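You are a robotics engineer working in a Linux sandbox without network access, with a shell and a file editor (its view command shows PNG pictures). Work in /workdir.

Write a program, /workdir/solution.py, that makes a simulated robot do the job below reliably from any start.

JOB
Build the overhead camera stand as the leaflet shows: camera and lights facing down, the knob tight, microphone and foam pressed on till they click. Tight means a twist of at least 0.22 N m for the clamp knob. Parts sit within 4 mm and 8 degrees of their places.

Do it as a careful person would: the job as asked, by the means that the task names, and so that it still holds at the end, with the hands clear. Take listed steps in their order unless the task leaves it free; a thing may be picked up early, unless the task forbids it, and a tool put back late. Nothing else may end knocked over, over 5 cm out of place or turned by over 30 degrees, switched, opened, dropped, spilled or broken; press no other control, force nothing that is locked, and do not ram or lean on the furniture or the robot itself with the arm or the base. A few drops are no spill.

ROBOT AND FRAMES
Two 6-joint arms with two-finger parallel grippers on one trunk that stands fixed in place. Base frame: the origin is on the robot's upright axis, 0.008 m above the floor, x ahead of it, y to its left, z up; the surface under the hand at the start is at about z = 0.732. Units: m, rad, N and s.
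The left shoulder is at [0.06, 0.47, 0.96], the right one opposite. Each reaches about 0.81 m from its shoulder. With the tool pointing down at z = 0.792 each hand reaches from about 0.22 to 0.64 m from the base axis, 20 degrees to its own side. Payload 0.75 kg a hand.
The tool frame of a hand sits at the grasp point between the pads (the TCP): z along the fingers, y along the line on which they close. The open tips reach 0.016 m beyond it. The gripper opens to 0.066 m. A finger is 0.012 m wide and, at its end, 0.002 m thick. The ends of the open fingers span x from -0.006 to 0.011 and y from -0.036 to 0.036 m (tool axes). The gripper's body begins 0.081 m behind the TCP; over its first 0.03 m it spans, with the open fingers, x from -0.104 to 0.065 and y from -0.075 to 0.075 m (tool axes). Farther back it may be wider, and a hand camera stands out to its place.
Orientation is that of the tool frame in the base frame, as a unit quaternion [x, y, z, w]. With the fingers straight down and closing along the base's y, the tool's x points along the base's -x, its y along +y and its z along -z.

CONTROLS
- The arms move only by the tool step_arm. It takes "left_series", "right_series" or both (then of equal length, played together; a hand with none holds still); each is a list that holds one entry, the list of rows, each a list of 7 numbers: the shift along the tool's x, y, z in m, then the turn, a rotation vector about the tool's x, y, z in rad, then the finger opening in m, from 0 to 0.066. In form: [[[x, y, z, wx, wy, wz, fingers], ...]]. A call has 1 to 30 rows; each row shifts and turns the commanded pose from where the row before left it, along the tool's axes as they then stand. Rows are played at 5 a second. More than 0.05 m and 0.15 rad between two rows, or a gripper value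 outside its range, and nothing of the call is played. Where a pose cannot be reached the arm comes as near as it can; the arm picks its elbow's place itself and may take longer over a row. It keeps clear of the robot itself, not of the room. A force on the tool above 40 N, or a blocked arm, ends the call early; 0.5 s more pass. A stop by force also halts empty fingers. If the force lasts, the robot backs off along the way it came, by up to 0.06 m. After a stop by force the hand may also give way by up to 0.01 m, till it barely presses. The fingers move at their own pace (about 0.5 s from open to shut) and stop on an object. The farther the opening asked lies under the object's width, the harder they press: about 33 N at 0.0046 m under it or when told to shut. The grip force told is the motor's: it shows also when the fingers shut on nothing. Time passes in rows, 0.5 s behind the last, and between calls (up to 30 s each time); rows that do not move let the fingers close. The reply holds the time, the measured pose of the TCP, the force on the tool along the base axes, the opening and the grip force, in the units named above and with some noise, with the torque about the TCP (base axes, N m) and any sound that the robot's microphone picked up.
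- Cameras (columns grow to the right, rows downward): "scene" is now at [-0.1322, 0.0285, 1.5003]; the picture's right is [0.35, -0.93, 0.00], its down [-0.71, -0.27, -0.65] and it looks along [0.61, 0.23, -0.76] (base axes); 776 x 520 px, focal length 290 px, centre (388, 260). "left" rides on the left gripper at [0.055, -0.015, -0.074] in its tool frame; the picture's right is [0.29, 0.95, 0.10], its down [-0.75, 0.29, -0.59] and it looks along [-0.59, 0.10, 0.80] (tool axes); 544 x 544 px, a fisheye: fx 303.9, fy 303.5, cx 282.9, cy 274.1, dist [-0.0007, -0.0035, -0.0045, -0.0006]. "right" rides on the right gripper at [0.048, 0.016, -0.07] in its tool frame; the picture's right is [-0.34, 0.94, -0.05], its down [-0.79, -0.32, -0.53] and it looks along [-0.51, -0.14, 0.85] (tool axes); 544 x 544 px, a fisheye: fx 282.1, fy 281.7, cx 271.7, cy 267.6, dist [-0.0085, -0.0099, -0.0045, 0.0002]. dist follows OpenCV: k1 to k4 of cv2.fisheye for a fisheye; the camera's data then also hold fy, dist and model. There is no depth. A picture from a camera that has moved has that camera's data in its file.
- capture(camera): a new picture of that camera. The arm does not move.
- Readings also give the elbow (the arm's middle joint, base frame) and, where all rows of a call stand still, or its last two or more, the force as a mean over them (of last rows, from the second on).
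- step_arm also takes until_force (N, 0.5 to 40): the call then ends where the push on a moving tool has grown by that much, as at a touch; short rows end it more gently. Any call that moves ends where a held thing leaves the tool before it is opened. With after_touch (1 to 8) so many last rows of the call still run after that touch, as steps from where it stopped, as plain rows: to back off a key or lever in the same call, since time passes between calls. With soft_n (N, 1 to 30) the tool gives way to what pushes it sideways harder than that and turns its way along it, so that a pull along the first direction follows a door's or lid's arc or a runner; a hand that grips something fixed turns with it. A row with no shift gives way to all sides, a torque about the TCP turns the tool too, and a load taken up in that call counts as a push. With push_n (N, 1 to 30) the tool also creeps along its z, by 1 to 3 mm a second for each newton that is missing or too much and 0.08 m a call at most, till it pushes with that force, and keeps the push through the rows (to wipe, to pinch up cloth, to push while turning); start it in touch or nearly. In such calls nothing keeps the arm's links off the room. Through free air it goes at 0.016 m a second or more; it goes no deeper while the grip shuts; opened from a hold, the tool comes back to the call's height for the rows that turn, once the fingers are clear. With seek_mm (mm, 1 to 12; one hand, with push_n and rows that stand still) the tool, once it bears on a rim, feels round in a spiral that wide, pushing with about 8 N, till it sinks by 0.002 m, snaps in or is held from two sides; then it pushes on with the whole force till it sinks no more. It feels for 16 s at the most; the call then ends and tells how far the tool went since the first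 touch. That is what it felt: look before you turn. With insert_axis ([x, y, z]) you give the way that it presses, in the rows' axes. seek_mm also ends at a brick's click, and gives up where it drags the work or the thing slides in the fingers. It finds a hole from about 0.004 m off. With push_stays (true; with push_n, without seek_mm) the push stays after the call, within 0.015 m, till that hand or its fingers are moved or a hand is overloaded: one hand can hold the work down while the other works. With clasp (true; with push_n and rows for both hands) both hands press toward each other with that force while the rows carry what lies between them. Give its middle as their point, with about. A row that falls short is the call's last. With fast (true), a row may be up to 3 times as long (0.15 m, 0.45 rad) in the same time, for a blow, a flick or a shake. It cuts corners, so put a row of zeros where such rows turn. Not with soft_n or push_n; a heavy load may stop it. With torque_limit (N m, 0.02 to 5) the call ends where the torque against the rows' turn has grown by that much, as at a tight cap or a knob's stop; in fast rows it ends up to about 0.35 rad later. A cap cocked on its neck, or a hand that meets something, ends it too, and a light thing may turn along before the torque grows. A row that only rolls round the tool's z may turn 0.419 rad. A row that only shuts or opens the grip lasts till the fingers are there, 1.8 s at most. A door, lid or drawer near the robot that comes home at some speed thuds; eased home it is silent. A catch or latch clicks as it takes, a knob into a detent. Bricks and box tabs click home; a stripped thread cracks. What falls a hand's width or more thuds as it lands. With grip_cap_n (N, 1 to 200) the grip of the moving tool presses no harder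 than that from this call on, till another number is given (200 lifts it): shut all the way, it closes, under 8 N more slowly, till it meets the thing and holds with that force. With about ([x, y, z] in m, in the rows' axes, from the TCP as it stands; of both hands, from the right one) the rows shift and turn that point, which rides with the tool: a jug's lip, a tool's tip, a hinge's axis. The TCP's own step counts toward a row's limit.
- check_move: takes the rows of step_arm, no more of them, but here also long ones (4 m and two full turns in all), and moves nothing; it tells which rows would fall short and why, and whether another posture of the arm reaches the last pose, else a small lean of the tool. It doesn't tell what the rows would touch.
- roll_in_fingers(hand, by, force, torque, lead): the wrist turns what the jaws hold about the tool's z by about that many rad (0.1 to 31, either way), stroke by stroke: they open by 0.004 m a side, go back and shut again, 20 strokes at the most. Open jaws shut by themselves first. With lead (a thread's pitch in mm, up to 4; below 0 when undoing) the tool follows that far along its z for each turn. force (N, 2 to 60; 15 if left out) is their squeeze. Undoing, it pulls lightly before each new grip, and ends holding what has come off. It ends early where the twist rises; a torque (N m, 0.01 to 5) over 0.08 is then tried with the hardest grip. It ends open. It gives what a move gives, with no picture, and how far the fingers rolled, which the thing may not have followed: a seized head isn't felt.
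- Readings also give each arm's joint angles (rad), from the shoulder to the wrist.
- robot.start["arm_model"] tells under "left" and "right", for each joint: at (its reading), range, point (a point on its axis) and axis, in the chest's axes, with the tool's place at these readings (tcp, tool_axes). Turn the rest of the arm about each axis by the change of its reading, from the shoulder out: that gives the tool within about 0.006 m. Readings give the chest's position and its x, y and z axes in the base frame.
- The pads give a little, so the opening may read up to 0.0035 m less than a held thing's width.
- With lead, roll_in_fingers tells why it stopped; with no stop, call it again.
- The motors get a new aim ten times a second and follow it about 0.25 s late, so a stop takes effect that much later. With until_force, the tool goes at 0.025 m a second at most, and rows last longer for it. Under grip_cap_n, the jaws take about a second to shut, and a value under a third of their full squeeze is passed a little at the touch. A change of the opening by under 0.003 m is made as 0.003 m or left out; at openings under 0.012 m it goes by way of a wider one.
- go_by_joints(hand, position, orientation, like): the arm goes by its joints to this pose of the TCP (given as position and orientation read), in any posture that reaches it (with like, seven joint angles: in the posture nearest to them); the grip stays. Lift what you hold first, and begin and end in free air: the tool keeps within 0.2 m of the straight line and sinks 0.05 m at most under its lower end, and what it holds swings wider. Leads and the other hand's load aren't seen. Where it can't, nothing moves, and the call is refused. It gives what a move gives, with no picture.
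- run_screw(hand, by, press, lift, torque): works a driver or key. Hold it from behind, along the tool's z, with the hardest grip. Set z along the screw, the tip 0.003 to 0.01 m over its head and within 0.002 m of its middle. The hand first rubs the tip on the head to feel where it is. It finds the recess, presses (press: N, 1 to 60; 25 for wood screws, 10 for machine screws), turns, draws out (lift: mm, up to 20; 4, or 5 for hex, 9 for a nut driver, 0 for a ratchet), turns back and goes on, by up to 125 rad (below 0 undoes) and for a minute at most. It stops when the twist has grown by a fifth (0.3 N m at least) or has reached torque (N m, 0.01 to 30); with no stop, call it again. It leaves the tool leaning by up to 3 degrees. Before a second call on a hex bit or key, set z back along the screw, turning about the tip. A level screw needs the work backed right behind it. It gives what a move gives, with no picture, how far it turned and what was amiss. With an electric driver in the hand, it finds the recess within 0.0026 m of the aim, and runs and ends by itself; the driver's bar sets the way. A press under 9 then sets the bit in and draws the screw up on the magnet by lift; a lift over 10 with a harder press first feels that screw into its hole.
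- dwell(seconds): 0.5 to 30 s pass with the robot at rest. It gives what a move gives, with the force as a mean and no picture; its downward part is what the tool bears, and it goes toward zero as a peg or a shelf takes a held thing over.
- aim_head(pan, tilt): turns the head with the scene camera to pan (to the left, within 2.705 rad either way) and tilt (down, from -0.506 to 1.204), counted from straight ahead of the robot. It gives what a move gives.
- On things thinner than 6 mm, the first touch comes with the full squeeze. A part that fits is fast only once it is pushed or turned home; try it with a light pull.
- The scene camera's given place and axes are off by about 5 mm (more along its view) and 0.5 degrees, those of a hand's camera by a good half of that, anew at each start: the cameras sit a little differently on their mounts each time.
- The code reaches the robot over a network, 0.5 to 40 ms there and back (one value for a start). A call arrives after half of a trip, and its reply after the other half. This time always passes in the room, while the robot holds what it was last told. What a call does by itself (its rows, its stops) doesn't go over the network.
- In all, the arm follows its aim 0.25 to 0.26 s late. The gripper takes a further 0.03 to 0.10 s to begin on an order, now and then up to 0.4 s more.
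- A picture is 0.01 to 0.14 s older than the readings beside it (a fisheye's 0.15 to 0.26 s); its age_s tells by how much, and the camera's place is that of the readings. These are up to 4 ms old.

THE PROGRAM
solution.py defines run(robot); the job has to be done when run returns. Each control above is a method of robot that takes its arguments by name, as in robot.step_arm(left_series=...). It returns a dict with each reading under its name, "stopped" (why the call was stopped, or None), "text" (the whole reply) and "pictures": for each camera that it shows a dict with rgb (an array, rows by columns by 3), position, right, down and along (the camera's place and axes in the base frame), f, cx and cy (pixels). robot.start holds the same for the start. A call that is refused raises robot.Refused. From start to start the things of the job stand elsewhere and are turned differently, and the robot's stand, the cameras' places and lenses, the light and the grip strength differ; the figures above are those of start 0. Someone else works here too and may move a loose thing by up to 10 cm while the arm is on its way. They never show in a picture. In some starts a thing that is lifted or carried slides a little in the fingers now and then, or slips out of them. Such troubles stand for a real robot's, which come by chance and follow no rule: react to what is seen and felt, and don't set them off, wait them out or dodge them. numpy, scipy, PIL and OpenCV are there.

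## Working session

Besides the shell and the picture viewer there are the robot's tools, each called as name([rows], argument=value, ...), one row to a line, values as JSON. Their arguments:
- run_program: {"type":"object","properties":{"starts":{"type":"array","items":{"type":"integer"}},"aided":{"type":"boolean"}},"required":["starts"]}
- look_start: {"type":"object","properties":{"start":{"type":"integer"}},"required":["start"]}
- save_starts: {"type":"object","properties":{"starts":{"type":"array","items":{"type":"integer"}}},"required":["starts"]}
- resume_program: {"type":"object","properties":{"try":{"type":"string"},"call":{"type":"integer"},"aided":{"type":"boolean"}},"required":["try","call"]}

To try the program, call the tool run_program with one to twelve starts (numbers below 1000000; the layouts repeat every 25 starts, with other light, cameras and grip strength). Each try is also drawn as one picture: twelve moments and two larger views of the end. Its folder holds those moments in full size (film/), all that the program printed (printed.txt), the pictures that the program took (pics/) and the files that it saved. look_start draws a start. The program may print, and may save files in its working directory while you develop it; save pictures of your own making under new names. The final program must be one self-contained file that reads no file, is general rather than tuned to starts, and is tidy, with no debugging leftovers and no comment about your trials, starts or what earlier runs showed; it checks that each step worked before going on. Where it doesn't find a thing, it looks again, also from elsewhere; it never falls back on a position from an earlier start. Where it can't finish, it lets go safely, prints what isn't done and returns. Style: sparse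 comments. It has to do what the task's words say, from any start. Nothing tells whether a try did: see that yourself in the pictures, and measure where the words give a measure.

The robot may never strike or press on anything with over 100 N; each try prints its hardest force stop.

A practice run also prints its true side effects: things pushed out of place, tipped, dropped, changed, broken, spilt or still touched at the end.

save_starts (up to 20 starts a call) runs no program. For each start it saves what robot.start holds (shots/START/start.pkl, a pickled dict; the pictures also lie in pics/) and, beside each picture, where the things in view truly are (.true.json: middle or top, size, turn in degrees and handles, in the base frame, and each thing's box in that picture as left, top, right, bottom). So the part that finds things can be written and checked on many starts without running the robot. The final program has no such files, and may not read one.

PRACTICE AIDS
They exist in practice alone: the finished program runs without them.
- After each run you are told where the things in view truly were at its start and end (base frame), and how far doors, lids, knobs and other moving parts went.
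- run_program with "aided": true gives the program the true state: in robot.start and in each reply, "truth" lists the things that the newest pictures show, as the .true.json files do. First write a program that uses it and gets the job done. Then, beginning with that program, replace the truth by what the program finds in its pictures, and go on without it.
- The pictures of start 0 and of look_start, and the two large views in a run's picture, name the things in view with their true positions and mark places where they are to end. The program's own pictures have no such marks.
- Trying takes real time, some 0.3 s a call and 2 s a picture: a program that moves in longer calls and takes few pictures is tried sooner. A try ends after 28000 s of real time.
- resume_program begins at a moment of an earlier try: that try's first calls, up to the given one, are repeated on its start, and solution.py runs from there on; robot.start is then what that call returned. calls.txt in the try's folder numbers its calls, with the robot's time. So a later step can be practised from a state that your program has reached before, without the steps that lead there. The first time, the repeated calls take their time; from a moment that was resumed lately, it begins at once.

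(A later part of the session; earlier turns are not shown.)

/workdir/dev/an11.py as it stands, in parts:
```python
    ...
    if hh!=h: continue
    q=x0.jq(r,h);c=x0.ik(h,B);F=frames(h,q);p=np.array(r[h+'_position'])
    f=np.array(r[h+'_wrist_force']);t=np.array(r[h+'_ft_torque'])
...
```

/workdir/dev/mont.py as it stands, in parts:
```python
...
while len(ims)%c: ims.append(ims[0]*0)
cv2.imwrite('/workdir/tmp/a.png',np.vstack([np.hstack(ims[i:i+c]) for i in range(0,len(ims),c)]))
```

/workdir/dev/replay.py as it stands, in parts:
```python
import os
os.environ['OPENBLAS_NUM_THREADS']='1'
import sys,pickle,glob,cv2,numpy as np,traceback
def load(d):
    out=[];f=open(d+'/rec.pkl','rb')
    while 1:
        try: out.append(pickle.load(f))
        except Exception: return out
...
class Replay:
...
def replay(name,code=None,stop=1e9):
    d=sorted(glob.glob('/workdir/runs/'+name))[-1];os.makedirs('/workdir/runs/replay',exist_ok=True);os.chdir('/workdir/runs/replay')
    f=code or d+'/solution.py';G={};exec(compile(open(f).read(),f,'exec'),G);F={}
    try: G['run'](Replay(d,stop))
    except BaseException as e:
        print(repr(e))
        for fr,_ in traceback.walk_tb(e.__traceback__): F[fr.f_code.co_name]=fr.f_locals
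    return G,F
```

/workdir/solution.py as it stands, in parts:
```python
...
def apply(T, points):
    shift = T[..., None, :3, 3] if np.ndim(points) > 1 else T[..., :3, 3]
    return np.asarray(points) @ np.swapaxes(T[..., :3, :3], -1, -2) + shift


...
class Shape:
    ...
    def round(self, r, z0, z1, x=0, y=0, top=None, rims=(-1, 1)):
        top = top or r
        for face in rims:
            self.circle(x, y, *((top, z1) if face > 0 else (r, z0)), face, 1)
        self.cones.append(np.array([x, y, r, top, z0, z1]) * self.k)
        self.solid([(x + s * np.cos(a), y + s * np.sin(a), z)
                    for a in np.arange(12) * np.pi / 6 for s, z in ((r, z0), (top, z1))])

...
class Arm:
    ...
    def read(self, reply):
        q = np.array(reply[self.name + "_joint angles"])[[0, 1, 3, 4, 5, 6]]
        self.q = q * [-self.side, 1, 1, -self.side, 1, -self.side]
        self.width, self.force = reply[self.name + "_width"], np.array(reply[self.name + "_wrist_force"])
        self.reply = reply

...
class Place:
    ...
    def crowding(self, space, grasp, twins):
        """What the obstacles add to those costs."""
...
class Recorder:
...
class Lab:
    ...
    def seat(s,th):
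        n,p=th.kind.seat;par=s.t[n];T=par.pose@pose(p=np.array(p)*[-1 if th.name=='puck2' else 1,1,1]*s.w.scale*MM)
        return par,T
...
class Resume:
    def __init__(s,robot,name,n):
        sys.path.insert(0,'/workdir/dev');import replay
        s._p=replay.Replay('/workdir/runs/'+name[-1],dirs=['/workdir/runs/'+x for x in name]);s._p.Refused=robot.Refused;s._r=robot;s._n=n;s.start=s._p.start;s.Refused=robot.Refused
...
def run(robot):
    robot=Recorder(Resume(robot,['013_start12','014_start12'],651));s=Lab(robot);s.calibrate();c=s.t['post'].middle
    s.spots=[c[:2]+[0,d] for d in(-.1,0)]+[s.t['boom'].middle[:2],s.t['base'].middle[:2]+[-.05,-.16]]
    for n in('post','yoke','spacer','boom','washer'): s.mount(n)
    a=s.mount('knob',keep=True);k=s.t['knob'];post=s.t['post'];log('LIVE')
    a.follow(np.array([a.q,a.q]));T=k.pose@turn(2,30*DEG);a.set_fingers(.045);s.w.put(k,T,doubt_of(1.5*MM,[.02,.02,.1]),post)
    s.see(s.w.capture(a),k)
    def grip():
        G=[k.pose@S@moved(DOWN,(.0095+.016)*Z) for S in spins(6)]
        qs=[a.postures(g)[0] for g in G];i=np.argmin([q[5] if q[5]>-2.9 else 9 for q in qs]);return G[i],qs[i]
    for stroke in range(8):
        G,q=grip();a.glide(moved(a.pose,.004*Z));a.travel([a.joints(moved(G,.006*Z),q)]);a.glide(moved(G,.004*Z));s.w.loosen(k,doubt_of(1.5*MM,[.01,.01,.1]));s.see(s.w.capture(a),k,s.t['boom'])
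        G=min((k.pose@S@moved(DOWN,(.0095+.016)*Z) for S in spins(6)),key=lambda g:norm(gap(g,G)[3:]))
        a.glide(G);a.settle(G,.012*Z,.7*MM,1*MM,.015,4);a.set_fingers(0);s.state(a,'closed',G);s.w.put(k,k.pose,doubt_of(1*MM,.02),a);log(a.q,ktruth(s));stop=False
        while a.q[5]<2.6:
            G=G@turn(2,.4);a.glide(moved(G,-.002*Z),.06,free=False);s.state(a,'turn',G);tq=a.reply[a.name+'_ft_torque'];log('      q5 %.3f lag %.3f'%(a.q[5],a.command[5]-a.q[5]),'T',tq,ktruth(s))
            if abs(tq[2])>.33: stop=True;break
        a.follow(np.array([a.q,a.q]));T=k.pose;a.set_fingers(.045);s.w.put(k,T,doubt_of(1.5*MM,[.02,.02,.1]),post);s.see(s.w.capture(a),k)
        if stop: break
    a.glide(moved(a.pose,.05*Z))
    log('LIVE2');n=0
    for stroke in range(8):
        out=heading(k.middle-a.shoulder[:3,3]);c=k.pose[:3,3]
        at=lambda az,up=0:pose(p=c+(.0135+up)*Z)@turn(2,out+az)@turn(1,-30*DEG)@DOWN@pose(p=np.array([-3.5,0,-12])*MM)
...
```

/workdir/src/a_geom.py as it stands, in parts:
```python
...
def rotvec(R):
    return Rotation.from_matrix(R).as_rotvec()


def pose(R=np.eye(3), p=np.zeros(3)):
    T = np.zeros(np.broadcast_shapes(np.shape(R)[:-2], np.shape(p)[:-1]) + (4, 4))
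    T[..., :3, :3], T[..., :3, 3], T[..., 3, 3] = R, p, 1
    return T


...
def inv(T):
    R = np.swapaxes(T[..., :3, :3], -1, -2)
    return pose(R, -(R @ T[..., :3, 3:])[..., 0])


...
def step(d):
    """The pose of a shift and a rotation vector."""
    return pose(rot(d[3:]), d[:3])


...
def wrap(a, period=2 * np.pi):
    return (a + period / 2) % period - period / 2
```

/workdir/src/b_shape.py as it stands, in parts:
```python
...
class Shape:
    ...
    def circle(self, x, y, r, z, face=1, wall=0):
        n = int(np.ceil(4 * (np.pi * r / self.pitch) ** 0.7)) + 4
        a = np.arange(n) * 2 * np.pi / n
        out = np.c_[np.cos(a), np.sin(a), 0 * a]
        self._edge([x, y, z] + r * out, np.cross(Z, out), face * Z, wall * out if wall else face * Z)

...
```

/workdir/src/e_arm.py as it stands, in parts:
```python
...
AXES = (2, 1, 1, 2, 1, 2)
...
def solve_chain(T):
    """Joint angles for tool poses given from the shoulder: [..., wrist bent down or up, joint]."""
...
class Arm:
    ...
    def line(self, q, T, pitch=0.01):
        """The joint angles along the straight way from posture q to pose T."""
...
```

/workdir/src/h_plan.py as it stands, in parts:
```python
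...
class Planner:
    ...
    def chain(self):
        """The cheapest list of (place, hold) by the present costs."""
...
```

View /workdir/runs/015_start12/film.png

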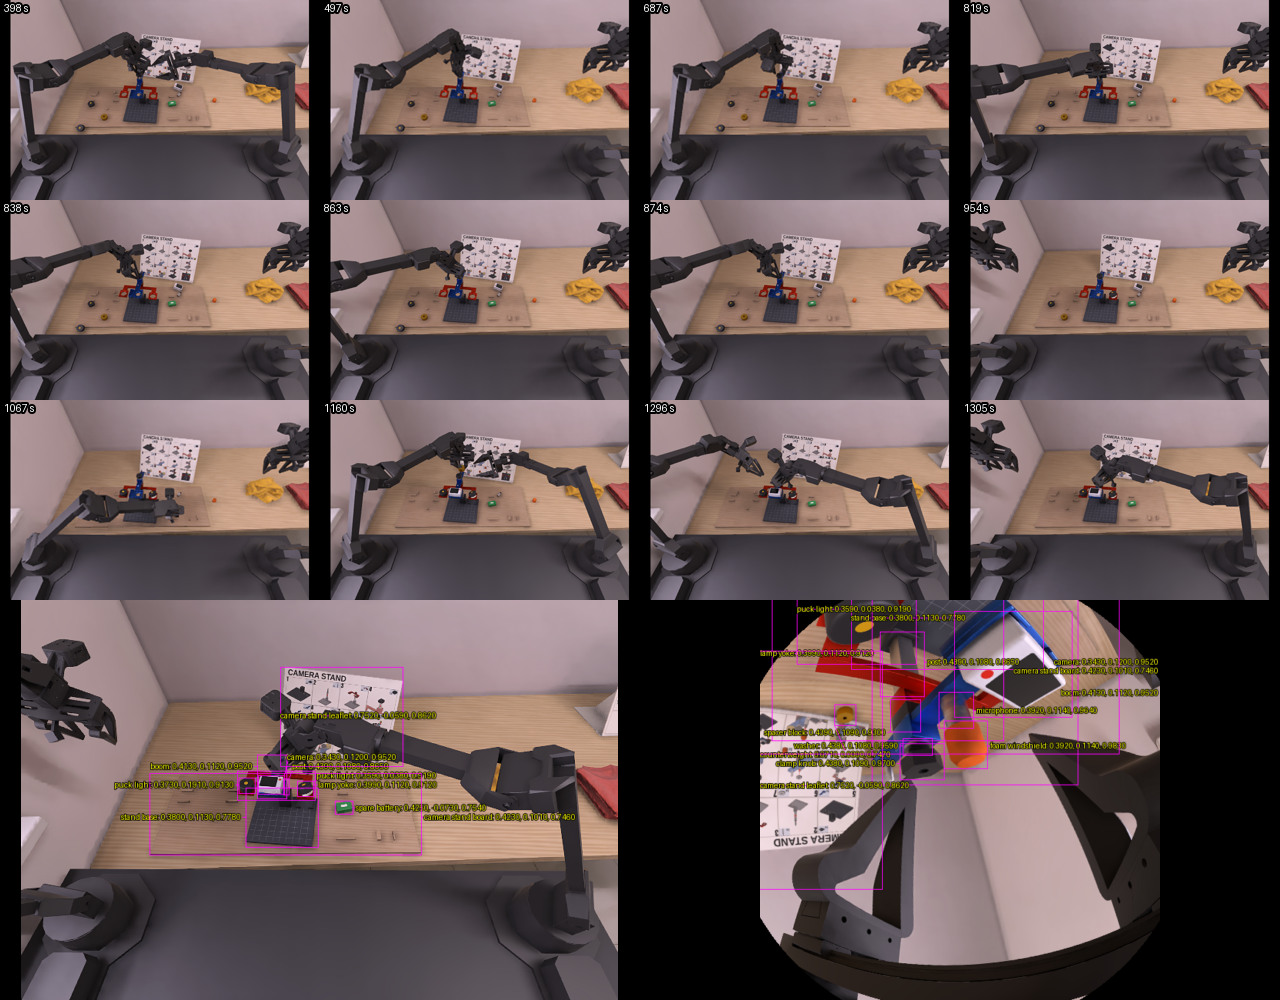

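```bash
cd /workdir && sed -n '/===== battery/,$p' runs/015_start12/log.txt | grep -v -E ' see |^  (pre|at|lifted) ' | sed -E 's/ +/ /g; s/ t [0-9.]+ z/ z/; s/np.float64//g' | grep -v 'TRUTH stand' | cut -c1-170
```

```text
===== battery
TROUBLE no grasp brings the battery to its place
===== puck
plan [('left', array([0.25, 0.44, 0.74]), (0.6)), ('left', array([0.37, 0.04, 0.9 ]), (1.0))]
pick puck left q [-0.11 0.32 2.38 -0.07 0.88 -0.05] lean 22 cost 0.6
 settled False z 762.7 [ 0.22 0.48 0.33 2.99 2.81 -1.47] F [-0.1 -0.2 1.4] w 0.053 0.0 
 closed 38.5 z 762.3 [0.58 0.14 0.74 1.92 0.93 0.36] F [ 0. -1. 0.3] w 0.0369 33.1 
 in hand vs plan [-0.55 0.2 0.75 -2.08 0.49 0.36]
seat q [-1.09 0.73 0.96 0.35 1.6 1.26] lean 24 cost 1.2
 near z 929.3 [ -1.59 1.55 9.51 -13.22 -7.25 10.5 ] F [ 1.3 -6.1 0.1] w 0.0369 32.8 
 settled False 8.8s z 939.1 [-1.06 0.83 -0.94 2.97 2.33 0.97] F [-1.6 2.1 0.4] w 0.0369 32.3 
 h 6 z 933.6 [ 0.11 0.88 -0.45 3.98 -3.21 4.98] F [ 2.3 -2.6 1.7] w 0.0369 33.1 
 h 3 z 929.9 [ 0.02 1.26 0.28 1.81 -3.95 1.58] F [-0.3 0.6 0.4] w 0.0369 32.8 
 h 0 z 928.4 [-0.01 1.13 -1.37 2.54 -2.65 2.62] F [ 3.2 -7.2 1.3] w 0.0369 33.3 
 h -3 z 927.7 [-0.7 0.29 -3.75 5.29 5.02 4.31] F [0.7 0.5 0.9] w 0.0369 32.6 
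 TRUTH puck light [0.357, 0.033, 0.92] 84.0 19 [0.898, 0.941] est [0.3661, 0.0357, 0.9139]
 TRUTH puck light [0.414, 0.427, 0.759] 137.0 0 [0.746, 0.773] est [0.3661, 0.0357, 0.9139]
 opened z 927.6 F [-1.8 3.7 -1.3] w 0.0467 0.1 
RESULT puck [-0. 0. 0. -0. -0. 0.]
 TRUTH puck light [0.359, 0.035, 0.919] 87.0 29 [0.893, 0.944] est [0.3648, 0.036, 0.914]
 TRUTH puck light [0.414, 0.427, 0.759] 137.0 0 [0.746, 0.773] est [0.3648, 0.036, 0.914]
===== puck2
plan [('left', array([0.42, 0.43, 0.74]), (0.0)), ('left', array([0.38, 0.19, 0.9 ]), (0.2))]
pick puck2 left q [-0.09 0.46 2. -0.06 0.77 -0.18] lean 2 cost 0.0
 settled False z 773.2 [-0.38 0.12 0.55 1.52 8.21 6.96] F [ 2.1 0.6 -0.7] w 0.0528 0.0 
 closed 38.6 z 772.8 [0.54 0.01 0.95 1.5 8.23 7.89] F [2.6 0. 1.1] w 0.0365 32.7 
 in hand vs plan [ 0.43 0.57 1.66 11.47 6.51 8.04]
seat q [-0.71 0.29 1.62 -0.03 1.26 0.9 ] lean 1 cost 0.5
 near z 940.0 [-0.14 0.89 1.56 -4.89 -4.02 1.99] F [ 3.2 -2.8 -0.4] w 0.0365 33.0 
 settled True 7.4s z 941.3 [-0.12 0.14 -0.72 -1.38 2.14 -1.1 ] F [ 2.5 -1.8 -1.6] w 0.0365 32.8 
 h 6 z 935.4 [-0.72 -0.45 0.15 0.78 -1.34 -0.94] F [ 0.4 -0.6 1.8] w 0.0365 32.6 
 h 3 z 932.2 [-0.55 -0.52 0.42 0.84 -1.4 -0.71] F [0.8 0. 0.7] w 0.0365 32.9 
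 h 0 z 928.8 [-0.21 -0.73 0.66 1.58 -0.72 -0.43] F [-0.6 -0.4 1.6] w 0.0365 33.1 
 h -3 z 927.6 [-0.11 -1.25 -1.22 0.2 0.51 0.34] F [-0.4 1.4 5.5] w 0.0365 32.6 
 opened z 927.5 F [ 0.6 0.7 -0.6] w 0.0465 0.1 
RESULT puck2 [-0.29 0.39 -1.4 5.8 12.16 0.08]
===== camera
plan [('right', array([ 0.56, -0.12, 0.75]), (0.3)), ('right', array([ 0.33, -0.05, 0.75]), (0.3)), ('left', array([ 0.33, -0.05, 0.75]), (1.0)), ('left', array([0.35, 0.
pick camera right q [ 0.64 0.92 1.08 -0.08 0.86 -2.1 ] lean 17 cost 0.3
 settled False z 777.7 [-0.62 -0.78 -0.37 0.16 8.67 1.25] F [2.2 2.1 0.1] w 0.066 0.1 
 closed 56.0 z 778.1 [-1.55 -1.19 -0.76 -2.91 13.48 3.54] F [2.8 1.8 0.3] w 0.0552 32.8 
 in hand vs plan [ 0.5 1.51 0.92 -5.89 -4.9 -2.06]
 opened z 786.4 F [ 0.9 1. -0.8] w 0.0653 0.2 
plan [('left', array([ 0.34, -0.05, 0.75]), (1.1)), ('left', array([0.35, 0.12, 0.94]), (0.6))]
pick camera left q [-1.18 0.95 1.02 0.38 1.12 -1.42] lean 23 cost 1.1
 settled False z 787.8 [ 0.85 -0.36 0.29 -0.55 -6.64 -4.19] F [ 1.6 -4.5 -2.1] w 0.0525 0.1 
 closed 38.6 z 788.9 [ 0.9 0.38 -0.82 3.17 -6.46 -0.27] F [ 3.5 -7.1 0.2] w 0.038 33.0 
 in hand vs plan [-1.12 -0.48 -0.82 -3.19 6.46 -0.21]
seat q [-0.98 0.56 1.11 0.21 1.8 -2.5 ] lean 22 cost 0.6
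 near z 986.2 [-2.11 1.29 -5.07 5.98 17.84 2.18] F [ 2.9 -3.1 10.1] w 0.038 33.3 
 settled False 8.7s z 980.5 [ 1.11 2.02 -0.43 -6.66 -5.82 3.73] F [-1.2 -3. 1.4] w 0.038 33.3 
 h 5 z 980.2 [ 1.49 1.11 -5.13 6.77 4.52 4.1 ] F [ 1.3 -7.8 8.4] w 0.038 33.0 
BLOCKED
 TRUTH camera [0.341, 0.122, 0.956] -97.0 9 [0.936, 0.976] est [0.3467, 0.1182, 0.9586]
 opened z 980.1 F [ 0.5 -2.1 0.6] w 0.0479 0.1 
RESULT camera [-0.91 0.59 0.38 14.25 6.6 6.61]
 TRUTH camera [0.343, 0.118, 0.952] -96.0 1 [0.937, 0.967] est [0.3474, 0.1202, 0.9521]
===== weight
plan [('left', array([0.33, 0.33, 0.74]), (0.2)), ('left', array([0.5 , 0.1 , 0.95]), (0.8))]
pick weight left q [-0.34 0.41 2.15 -0.31 0.82 2.54] lean 15 cost 0.2
 settled False z 767.0 [ 5. -1.53 1.72 0.45 -3.57 -2.63] F [-2.8 0.3 1.9] w 0.0509 0.0 
 closed 36.7 z 767.1 [ 5.5 -1.15 1.58 0.87 -9.88 -3.32] F [-2.1 0.9 1.5] w 0.0337 33.2 
 in hand vs plan [ 2.31 4.28 2.05 7.2 -6.63 -3.34]
seat q [-0.73 0.65 0.93 0.12 1.38 -0.69] lean 16 cost 0.9
 near z 989.8 [-4.83 3.61 2.42 5.06 8.5 6.51] F [ 6. -5.2 4.2] w 0.0335 32.8 
 settled False 9.3s z 994.0 [-0.91 0.23 -2.74 -9.2 -6.74 -3.5 ] F [-1.1 1.1 -3.7] w 0.0335 32.6 
 h 20 z 991.2 [-1.67 2.03 -4.87 9.27 10.63 5.42] F [ 6.8 -5.6 0.4] w 0.0335 32.5 
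 h 17 z 989.3 [-2.6 2.05 -5.99 11.99 17.38 2.46] F [ 6.5 -6.1 3.7] w 0.0335 32.7 
BLOCKED
 TRUTH counterweight [0.495, 0.1, 0.977] 110.0 1 [0.967, 0.986] est [0.4988, 0.0999, 0.9774]
 opened z 990.7 F [-0.8 2. -2.2] w 0.0436 0.0 ['heard: thud']
RESULT weight [-0. 0.01 0. -0. -0. 0. ]
 TRUTH counterweight [0.671, 0.088, 0.747] -141.0 0 [0.738, 0.755] est [0.4967, 0.1016, 0.9545]
===== microphone
plan [('right', array([ 0.49, -0.11, 0.76]), (1.8)), ('right', array([0.4 , 0.11, 0.95]), (4.8))]
pick microphone right q [ 0.43 1.04 1.03 0.76 1.23 -2.37] lean 40 cost 1.8
 settled False z 769.0 [-2.69 0.42 -4.1 -1.04 4.81 -1.13] F [-5.2 -6.4 10.4] w 0.0312 0.1 
 closed 17.4 z 767.7 [-2.37 0.89 -2.77 2.24 2.68 -0.4 ] F [-1.4 -4.1 9.8] w 0.0161 32.5 
 in hand vs plan [ 0.53 -2.32 -1.6 -10.09 6.9 0.31]
seat q [0.91 0.65 1.17 0.78 0.64 2.11] lean 52 cost 4.9
 near z 978.0 [ 0.86 -0.31 1. 3.73 3.15 -3.82] F [-3.5 -3.3 -0.7] w 0.0161 32.9 
 settled True 2.0s z 978.6 [ 0.06 0.16 -0.51 3.92 -0.41 2.81] F [ 1.6 1.4 -1.1] w 0.0161 33.2 
 h 7 z 971.9 [ 0.87 -0.77 1.19 4.11 -1.63 -5.05] F [ 0. -0.1 1.7] w 0.0161 33.0 
 h 4 z 970.9 [-0.08 0. -0.86 0.32 -3.44 -0.19] F [ 4.2 4.9 -1.9] w 0.0161 33.2 
 h 0 z 967.9 [ 0.7 -0.19 -1.48 -2.1 0.74 0.63] F [-0.5 -0.9 2.4] w 0.0161 33.0 
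 h -3 z 966.9 [ 0.03 0.09 -3.46 -6.08 1.93 -0.29] F [-1.9 -1.3 4.5] w 0.0161 33.2 
 h -6 z 966.9 [ 0.85 -1.27 -6.46 -15.04 2.78 0.78] F [-1.7 -1.2 6.7] w 0.0161 33.5 
 h -9 z 967.4 [ 0.76 -1.67 -10.01 -17.92 7.28 -1.85] F [-3.9 -4.2 8.9] w 0.0161 32.7 
 h -12 z 967.5 [ -0.03 -1.86 -13.02 -21.84 5.48 5.35] F [-5.9 -5.7 8.8] w 0.0161 33.3 
 h -15 z 966.8 [ -0.04 -2.08 -15.34 -27.62 5.36 0.22] F [-2.7 -4.7 9.9] w 0.0161 33.1 
 h -18 z 967.2 [ -0.29 -3.01 -18.77 -30.7 15.6 -0.16] F [-3.6 -6.2 11.2] w 0.0161 32.8 
 TRUTH microphone [0.393, 0.116, 0.964] -104.0 1 [0.945, 0.983] est [0.3981, 0.116, 0.965]
 opened z 967.3 F [-1.1 -1.2 -0.8] w 0.0261 0.0 
RESULT microphone [ 2.36 -0.18 1.59 9.42 5.35 0.02]
 TRUTH microphone [0.392, 0.113, 0.964] -103.0 1 [0.945, 0.983] est [0.397, 0.1131, 0.9651]
===== foam
plan [('right', array([ 0.46, -0.35, 0.74]), (1.6)), ('right', array([0.4 , 0.11, 0.97]), (2.8))]
pick foam right q [ 0.42 0.93 1.25 -0.23 1.55 2.81] lean 36 cost 1.6
 settled True z 759.1 [-0.46 -0.38 -0.42 1.58 2.06 -2.55] F [0. 0. 0.3] w 0.037 0.1 
 closed 23.2 z 758.9 [-1.09 0.22 -0.27 2.08 4.39 -3.08] F [-0.2 0.5 4.4] w 0.0142 32.8 
 in hand vs plan [ 0.86 -0.87 -0.25 -4.1 -2.64 -3.06]
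seat q [ 1.08 0.75 0.78 -0.12 0.97 0.17] lean 38 cost 3.5
 near z 1011.1 [ 0.36 -0.23 -0.48 2.02 -2.87 -1.33] F [3.7 7.9 1. ] w 0.0217 32.5 
 settled False 8.8s z 1011.3 [ 0.44 0.15 -1.93 -4.8 2.17 -0.6 ] F [3.8 6.9 1.1] w 0.0217 33.3 
 h 10 z 1004.9 [ 0.1 -0.48 -0.48 -2.83 3.46 -2.59] F [1.4 2.8 5.8] w 0.0217 33.1 
 h 7 z 1004.5 [-0.25 -1.52 -3.1 -8.04 6.3 -3.69] F [1.3 1.4 5.6] w 0.0217 33.2 
 h 1 z 996.5 [-0.39 -0.2 -1.12 -1.5 5.03 0.4 ] F [1.1 0.2 0.3] w 0.0217 33.4 
 h 0 z 994.5 [-0.01 0.43 0.4 5.31 1.36 -4.15] F [-0.8 -3.8 2.9] w 0.0217 32.8 ['heard: snap']
 h -3 z 993.3 [-0.26 0.55 -1.41 0.34 0.34 2.32] F [3.6 5.7 4.4] w 0.0217 33.0 
 h -6 z 993.4 [-0.58 -0.57 -4.58 -8.27 3.52 2.21] F [ 0.8 -0.5 6. ] w 0.0217 32.8 
 h -9 z 993.6 [ -0.77 -1.53 -7.71 -14.19 10.26 -3.41] F [-1.7 -0.7 7.6] w 0.0217 32.9 
 h -12 z 992.5 [ -1.06 -1.79 -9.63 -18.53 9.8 0.88] F [ 0. -0.1 9.6] w 0.0217 33.0 
 h -15 z 992.6 [ -1.35 -2.16 -12.77 -26.21 16.52 -0.83] F [-0.9 -0.6 10.3] w 0.0217 33.2 
 h -18 z 992.9 [ -0.93 -2.09 -16.02 -30.17 17.46 -1.83] F [-0.7 -1.4 10.7] w 0.0217 33.2 
 TRUTH foam windshield [0.392, 0.114, 0.983] 37.0 0 [0.971, 0.995] est [0.398, 0.1158, 0.9825]
 opened z 994.7 F [0.8 1.4 0.2] w 0.0317 0.0 
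RESULT foam [ 0.06 0.05 -0.29 -1.51 -12.56 0.02]
 TRUTH foam windshield [0.392, 0.114, 0.983] 37.0 1 [0.971, 0.996] est [0.3978, 0.1157, 0.9825]
```

```bash
cd /workdir && cat > dev/an12.py <<'E'
import sys; sys.path.insert(0,'/workdir/dev')
from replay import *
D=['/workdir/runs/0%d_start12'%i for i in(13,14,15)]
r=load(D[-1])
for i,(n,k,x) in enumerate(r):
    if isinstance(x,dict) and 'heard' in x.get('text',''): print(i,x['time_s'],[l for l in x['text'].split('\n') if 'heard' in l],[k for k in x if 'hear' in k or 'sound' in k])
os.chdir('/workdir/runs/replay');src=open(D[-1]+'/solution.py').read().replace("Recorder(Resume(robot,['013_start12','014_start12'],651))","robot");G={};exec(src,G)
rows=[];A=G['Arm'];f0=A.follow
def follow(s,path,free=True):
    q0,c0=s.q.copy(),s.command.copy();f0(s,path,free);rows.append((s.name,s.reply['time_s'],free,q0,c0,path.copy(),s.q.copy(),s.command.copy(),s.play.copy(),s.force,np.array(s.reply[s.name+'_ft_torque']),np.array(s.reply[s.name+'_position'])))
A.follow=follow
L=G['Lab'];m0=L.mount
def mount(s,name,**k):
    if name=='battery':
        th=s.t[name];P=G['Planner'](s.w,th,[G['Place'](th,s.seat(th)[1],.006)]);print(len(P.holds),np.isfinite(P.best).sum(1))
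        for p,pl in enumerate(P.places):
            ok=[(a.name,round(g.width,3),round(float((P.tables[p][h].min(1)+pl.crowding(P.spaces[a],g,np.arange(2))).min()),1)) for h,(a,g) in enumerate(P.holds)];print([o for o in ok if np.isfinite(o[2])])
    return m0(s,name,**k)
L.mount=mount
try: G['run'](Replay(D[-1],dirs=D))
except End as e: print(e)
pickle.dump(rows,open('/workdir/tmp/follow.pkl','wb'))
for x in rows[::22]: print(x[0][0],x[1],(x[8].T*1000).round().astype(int).tolist(),((x[6]-x[5][-1])*1000).round().astype(int))
E
python3 dev/an12.py
```

```text
948 1162.0 ['heard: thud'] ['heard']
1043 1286.9 ['heard: snap'] ['heard']
192 [73 40]
[('right', np.float64(0.031), 6.5), ('right', np.float64(0.031), 4.4)]
[('right', np.float64(0.031), 4.0), ('right', np.float64(0.031), 3.0), ('right', np.float64(0.031), 2.2), ('right', np.float64(0.031), 1.3), ('right', np.float64(0.031), 0.7), ('right', np.float64(0.031), 0.8), ('right', np.float64(0.031), 1.6), ('right', np.float64(0.031), 0.1), ('right', np.float64(0.031), 0.1), ('right', np.float64(0.031), 0.3), ('right', np.float64(0.031), 0.7), ('right', np.float64(0.031), 1.4), ('right', np.float64(0.031), 2.1), ('right', np.float64(0.031), 3.0), ('right', np.float64(0.031), 5.2), ('right', np.float64(0.048), 2.8), ('right', np.float64(0.048), 1.7), ('right', np.float64(0.048), 1.2), ('right', np.float64(0.048), 1.0), ('right', np.float64(0.048), 1.3), ('right', np.float64(0.048), 1.7), ('right', np.float64(0.048), 1.2), ('right', np.float64(0.048), 1.5), ('right', np.float64(0.048), 1.0), ('right', np.float64(0.048), 0.9), ('right', np.float64(0.048), 1.1), ('right', np.float64(0.048), 1.7), ('right', np.float64(0.048), 3.4)]
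l 66.6 [[-2, 20, 9, 3, 3, -1], [6, 10, 7, 3, 4, 5]] [-2 10 -1  4 -2 -1]
l 103.0 [[0, 24, 7, 6, -3, 3], [6, 14, 7, 2, 1, 4]] [ 0 -2 -1  0  0  1]
l 156.3 [[0, 21, 13, 2, -4, 1], [6, 13, 8, 2, 2, 5]] [0 0 0 1 4 0]
l 219.1 [[1, 18, 14, -4, -2, 0], [6, 13, 7, 2, 2, 4]] [-1  0  2 -2 -2 -3]
r 263.8 [[1, 20, 5, -5, -2, -1], [6, 13, 8, 3, 3, 6]] [ 1  0  0  1  0 -1]
l 317.6 [[6, 13, 14, -2, -6, 8], [6, 12, 7, 2, 2, 4]] [ 1 -1  0  1 -1  2]
l 374.4 [[2, 18, 7, -3, -3, 3], [6, 12, 7, 2, 2, 4]] [ 0 -4  0 -8  1  5]
l 450.1 [[5, 23, 14, -4, -1, 8], [6, 12, 7, 2, 2, 4]] [-1 -1 -4  0  6 -7]
l 499.2 [[3, 29, 3, -1, 9, 5], [6, 12, 7, 2, 2, 4]] [ 1  1 -9 -1 12 -5]
l 546.8 [[5, 32, -5, 2, 6, 5], [6, 12, 7, 2, 1, 4]] [ 1 -5 -4 -1 12 -4]
l 595.6 [[2, 37, -10, 2, 12, 3], [6, 12, 7, 2, 1, 4]] [-1  0 -5  1  6 -2]
l 645.2 [[2, 39, -18, -1, 20, 1], [6, 12, 7, 2, 1, 4]] [-1 -3  1  4  3  1]
l 705.0 [[3, 48, -35, 1, 31, -2], [6, 12, 7, 2, 1, 4]] [ -2   1 -11  -6   6  -6]
l 752.3 [[2, 52, -52, -2, 40, 2], [6, 12, 7, 2, 1, 4]] [-1 -6  0  0  0 -6]
l 822.3 [[6, 31, -31, -12, 25, 17], [6, 12, 7, 2, 1, 4]] [-2  2 14  1  1 -3]
l 854.9 [[6, 31, -18, -14, 23, 20], [6, 12, 7, 2, 2, 4]] [  0   2  -1   4   0 -11]
l 904.4 [[1, 5, -9, 7, 29, -7], [6, 13, 7, 2, 2, 4]] [ 0 -7  2  3 -4 -5]
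l 964.2 [[1, 25, -18, 8, 28, 0], [6, 13, 7, 2, 2, 4]] [ -1 -10   5   3   3 -15]
l 1002.5 [[6, 33, -23, 2, 27, 1], [6, 13, 7, 2, 2, 4]] [ 2  3 -2  1  1 -1]
l 1086.0 [[8, 38, -32, 4, 27, 13], [6, 13, 7, 2, 2, 4]] [  1  -3 -17  11   9  -1]
l 1146.0 [[4, 27, -29, 3, 42, 1], [6, 12, 7, 2, 2, 4]] [ -1  38 -48  -2  15  12]
r 1204.8 [[-6, 32, 2, -5, 6, 6], [6, 17, 8, 2, 1, 4]] [15 12  3 -4 -2  3]
r 1275.5 [[-3, 36, -9, 3, 16, -2], [6, 16, 8, 2, 1, 4]] [  0   0  -1 -10  -3   3]
```

```bash
cd /workdir && cat > dev/lib.py <<'E'
import os
os.environ['OPENBLAS_NUM_THREADS']='1'
import glob,pickle,sys,json,time
exec(compile(''.join(open(f).read() for f in sorted(glob.glob('/workdir/src/[a-z]_*.py'))),'src','exec'))
np.set_printoptions(suppress=True,linewidth=200,precision=2);cv2.setNumThreads(1)
def plot(series,name='/workdir/tmp/a.png',w=1400,h=160,cols=1):
    ims=[]
    for tag,x,*ys in series:
        im=np.full((h,w//cols,3),255,'u1');x=np.asarray(x,float);al=np.concatenate(ys);lo,hi=np.nanpercentile(al,[0.3,99.7]);hi+=1e-9
        f=lambda y:h-6-(np.asarray(y)-lo)/(hi-lo)*(h-22)
        if lo<0<hi: cv2.line(im,(0,int(f(0))),(w,int(f(0))),(200,200,200))
        for y,c in zip(ys,((200,0,0),(0,0,220),(0,150,0),(0,150,200))):
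            for u,v in zip((x-x.min())/np.ptp(x)*(w//cols-8)+4,f(y)):
                if np.isfinite(v): cv2.circle(im,(int(u),int(v)),1,c,-1)
        cv2.putText(im,'%s y %.3g..%.3g x %.4g..%.4g'%(tag,lo,hi,x.min(),x.max()),(4,12),0,.4,(0,0,0));im[-1]=0;im[:,-1]=0;ims.append(im)
    while len(ims)%cols: ims.append(ims[0]*0)
    cv2.imwrite(name,np.vstack([np.hstack(ims[i:i+cols]) for i in range(0,len(ims),cols)]))
E
cat > dev/an13.py <<'E'
exec(open('/workdir/dev/lib.py').read())
R=[x for x in pickle.load(open('/workdir/tmp/follow.pkl','rb')) if x[0]=='left']
t=np.array([x[1] for x in R]);q=np.array([x[6] for x in R]);c=np.array([x[7] for x in R]);W=np.array([np.r_[x[9],x[10]] for x in R]);sh=pose(p=[.06,.47,.96])
def jac(q):
    F=chain(sh,q);p=F[-1][:3,3];return np.array([np.r_[np.cross(f[:3,a],p-f[:3,3]),f[:3,a]] for f,a in zip(F,AXES)]).T
J=np.array([jac(x) for x in q]);tau=np.einsum('nij,ni->nj',J,W);e=q-c
near=(np.diff(t)<2.5)
ks=[]
for j in range(6):
    a,b=np.diff(e[:,j])[near],np.diff(tau[:,j])[near];k=a@b/(a@a);ks.append(k);print(j,'k %.0f'%k,'res mrad %.2f'%(np.std(b/k-a)*707))
d=e-tau/ks;x=np.einsum('nij,nj->ni',J,d)
plot([('q%d'%j,t,e[:,j]*1e3,d[:,j]*1e3) for j in range(6)]+[('xyz',t,*(x[:,:3].T*1e3)),('rot',t,*(x[:,3:].T*1e3))],h=130)
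E
python3 dev/an13.py
```

```text
0 k 29 res mrad 9.58
1 k 31 res mrad 24.27
2 k 86 res mrad 8.84
3 k 13 res mrad 10.28
4 k 24 res mrad 23.45
5 k 7 res mrad 5.67
```

View /workdir/tmp/a.png

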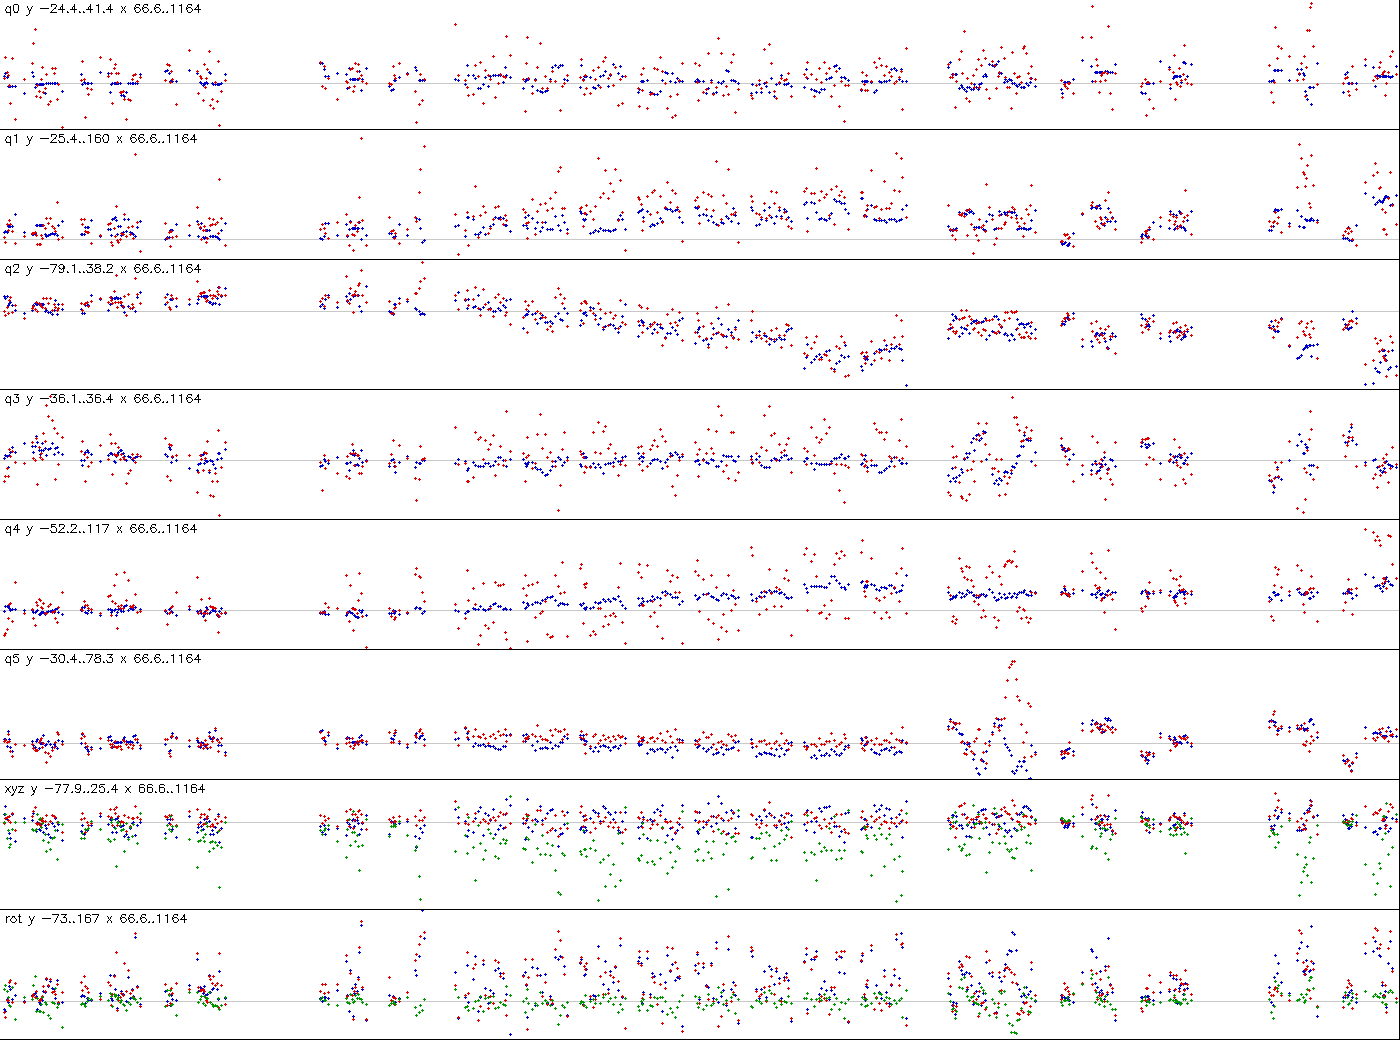

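```bash
cd /workdir && ls runs && cat > dev/an14.py <<'E'
exec(open('/workdir/dev/lib.py').read())
sys.path.insert(0,'/workdir/dev');import replay as RP
rows=[]
for d in sorted(glob.glob('/workdir/runs/01[0-3]_*')):
    if not os.path.exists(d+'/rec.pkl'): continue
    os.chdir('/workdir/runs/replay');G={};exec(open(d+'/solution.py').read(),G);A=G['Arm'];f0=A.follow;G['_save']=lambda *a,**k:0
    def follow(s,path,free=True):
        q0=s.q.copy();f0(s,path,free)
        if free: rows.append((d[-11:],s.name,s.reply['time_s'],q0,path,s.q.copy(),s.command.copy()))
    A.follow=follow
    try: G['run'](RP.Replay(d))
    except BaseException as e: print(d,repr(e)[:50])
S=[]
q=np.array([r[5] for r in rows]);e=q-np.array([r[6] for r in rows]);dq=np.array([r[4][-1]-r[3] for r in rows]);t=np.array([r[2] for r in rows])
F=chain(np.eye(4),q*[0,1,1,1,1,1]);hand=apply(F[-1],-.11*Z)[:,0];el=F[2][:,0,3];wr=F[3][:,0,3]
lev=[.45*hand+.25*wr+.3*el,.45*hand+.25*wr+.3*el,.7*hand+.3*wr-el,hand-wr,hand-wr,hand-wr]
for j in range(6):
    m=(abs(dq[:,j])>.003)&(t<260);w=np.sign(dq[m,j]);l=lev[j][m];A=np.c_[1+0*l,l,-w,-w*l];x=np.linalg.lstsq(A,e[m,j],rcond=None)[0];print(j,m.sum(),x*1e3,'res',np.std(A@x-e[m,j])*1e3)
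    S.append(('q%d'%j,l,np.where(w>0,e[m,j],np.nan)*1e3,np.where(w<0,e[m,j],np.nan)*1e3))
plot(S,cols=3,h=260)
E
python3 dev/an14.py
```

```text
002_start1
004_start0
005_start0
006_start0
006_start13
006_start8
007_start11
007_start13
007_start4
008_start4
009_start12
010_start0
010_start12
011_start12
012_start12
012_start4
013_start12
013_start4
014_start12
015_start12
replay
/workdir/runs/011_start12 Trouble('no free way for the left arm')
/workdir/runs/012_start12 Trouble('no grasp brings the spacer to its place')
/workdir/runs/012_start4 Trouble('the left arm stopped: stopped in row 13 (
0 36 [  1.37  -1.99  11.06 -14.45] res 1.5598609049395877
1 73 [-23.32 117.5  -18.32  82.83] res 5.897600153744506
2 61 [ 10.8  -12.31  12.   -12.79] res 6.71477007779136
3 72 [  1.21 103.41   2.8   24.59] res 4.1869249810615266
4 88 [ 0.69  4.05  1.49 -0.22] res 5.1188745019258866
5 68 [  1.72 -26.14   4.33 -24.84] res 3.932458420683957
```

View /workdir/tmp/a.png

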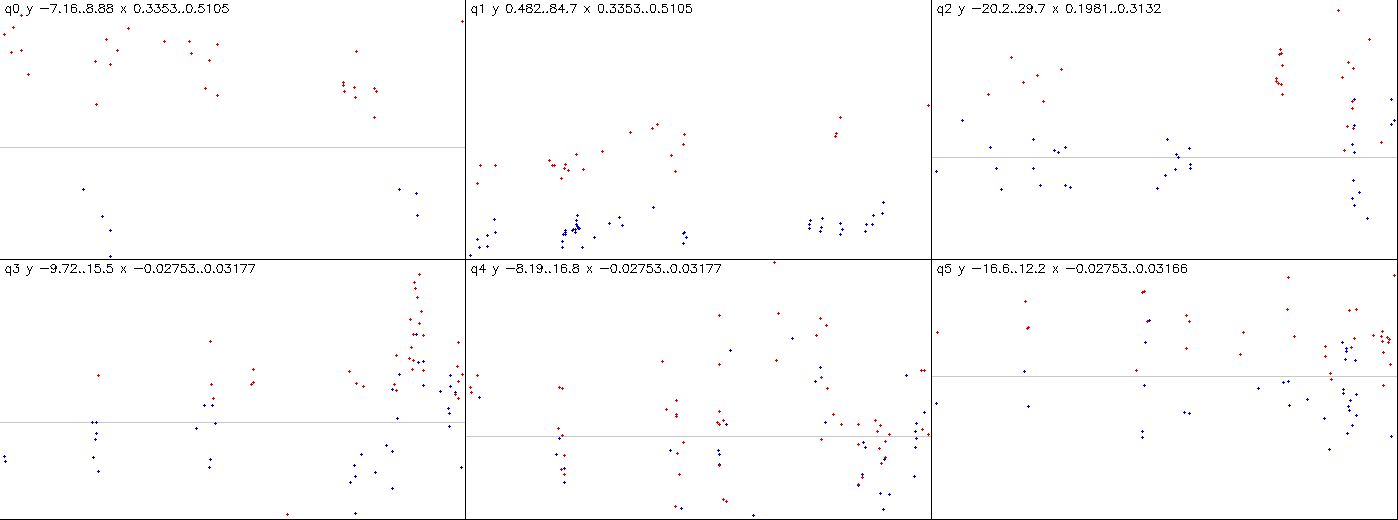

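```bash
cd /workdir && cat > dev/an15.py <<'E'
exec(open('/workdir/dev/lib.py').read())
sys.path.insert(0,'/workdir/dev');import replay as RP
r=RP.load('/workdir/runs/015_start12');S=[]
sh=pose(p=[.06,.47,.96])
for tag,f in(('exact',lambda x:x),('r4',lambda x:x.round(4)),('r4/3',lambda x:np.r_[x[:3].round(4),x[3:].round(3)]),('r3',lambda x:x.round(3)),('r5',lambda x:x.round(5))):
    E=[];t=[]
    for n,k,x in r:
        if n=='go_by_joints' and k['hand']=='left': T=pose(Rotation.from_quat(k['orientation']).as_matrix(),k['position'])
        if n=='step_arm' and 'left_series' in k:
            for row in k['left_series'][0]: T=T@step(f(np.array(row[:6])))
            q=np.array(x['left_joint angles'])[[0,1,3,4,5,6]]*[-1,1,1,-1,1,-1];A=chain(sh,q)[-1]
            E.append(np.r_[A[:3,3]-T[:3,3],rotvec(A[:3,:3]@T[:3,:3].T)]*1e3);t.append(x['time_s'])
    E=np.array(E);print(tag,E.std(0));S+=[(tag+' xyz',t,*E.T[:3]),(tag+' rot',t,*E.T[3:])]
plot(S,cols=2,h=170)
E
python3 dev/an15.py
```

```text
exact [ 3.02  2.54  7.12 11.4  10.55  7.43]
r4 [ 2.53  2.41  6.94 11.29 10.72  7.3 ]
r4/3 [ 3.02  2.33  6.22 12.14 10.99 11.63]
r3 [10.52 10.3  28.67 12.14 10.99 11.63]
r5 [ 3.03  2.54  7.09 11.38 10.56  7.42]
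```

View /workdir/tmp/a.png

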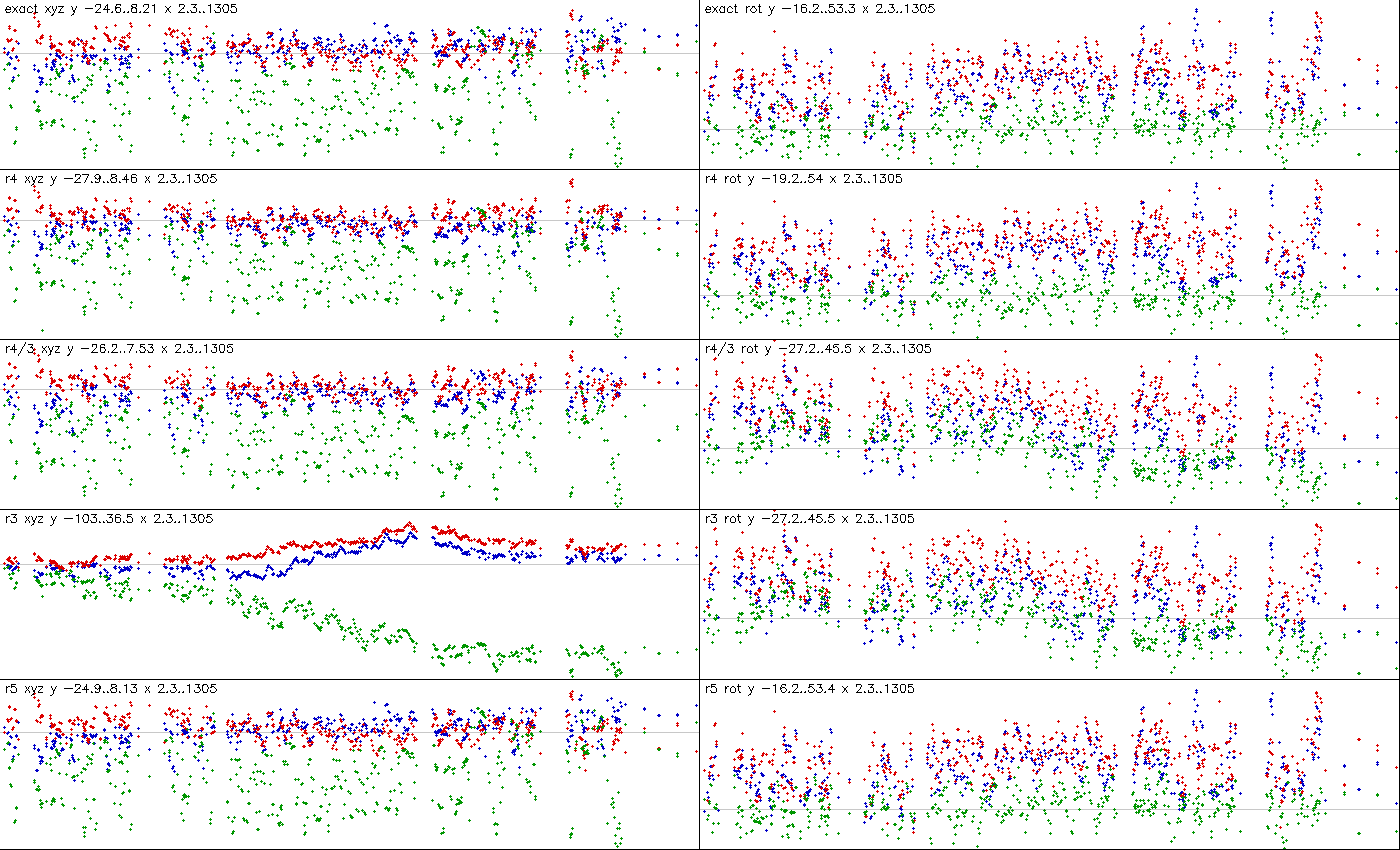

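```bash
cd /workdir && cat > dev/an15.py <<'E'
exec(open('/workdir/dev/lib.py').read())
sys.path.insert(0,'/workdir/dev');import replay as RP
r=RP.load('/workdir/runs/015_start12');S=[]
sh=pose(p=[.06,.47,.96]);Es=[]
for tag,f in(('exact',lambda x:x),('r4',lambda x:x.round(4)),('r4/3',lambda x:np.r_[x[:3].round(4),x[3:].round(3)])):
    E=[];t=[]
    for n,k,x in r:
        if n=='go_by_joints' and k['hand']=='left': T=pose(Rotation.from_quat(k['orientation']).as_matrix(),k['position'])
        if n=='step_arm' and 'left_series' in k:
            for row in k['left_series'][0]: T=T@step(f(np.array(row[:6])))
            q=np.array(x['left_joint angles'])[[0,1,3,4,5,6]]*[-1,1,1,-1,1,-1];c=wrap(q-solve_chain(inv(sh)@T));c=c[abs(c).sum(1).argmin()]
            E.append(c*1e3);t.append(x['time_s'])
    E=np.array(E);print(tag,E.std(0));Es.append(E)
plot([('%s q%d'%(g,j),t,np.clip(E[:,j],-50,50)) for j in range(6) for g,E in zip(('exact','r4','r43'),Es)],cols=3,h=140)
E
python3 dev/an15.py
```

```text
exact [ 5.56 17.95 21.75  6.72 14.93 11.07]
r4 [ 4.79 13.63  9.99  6.09  8.28  8.02]
r4/3 [ 5.54 12.87 13.71  6.37 11.55 12.49]
```

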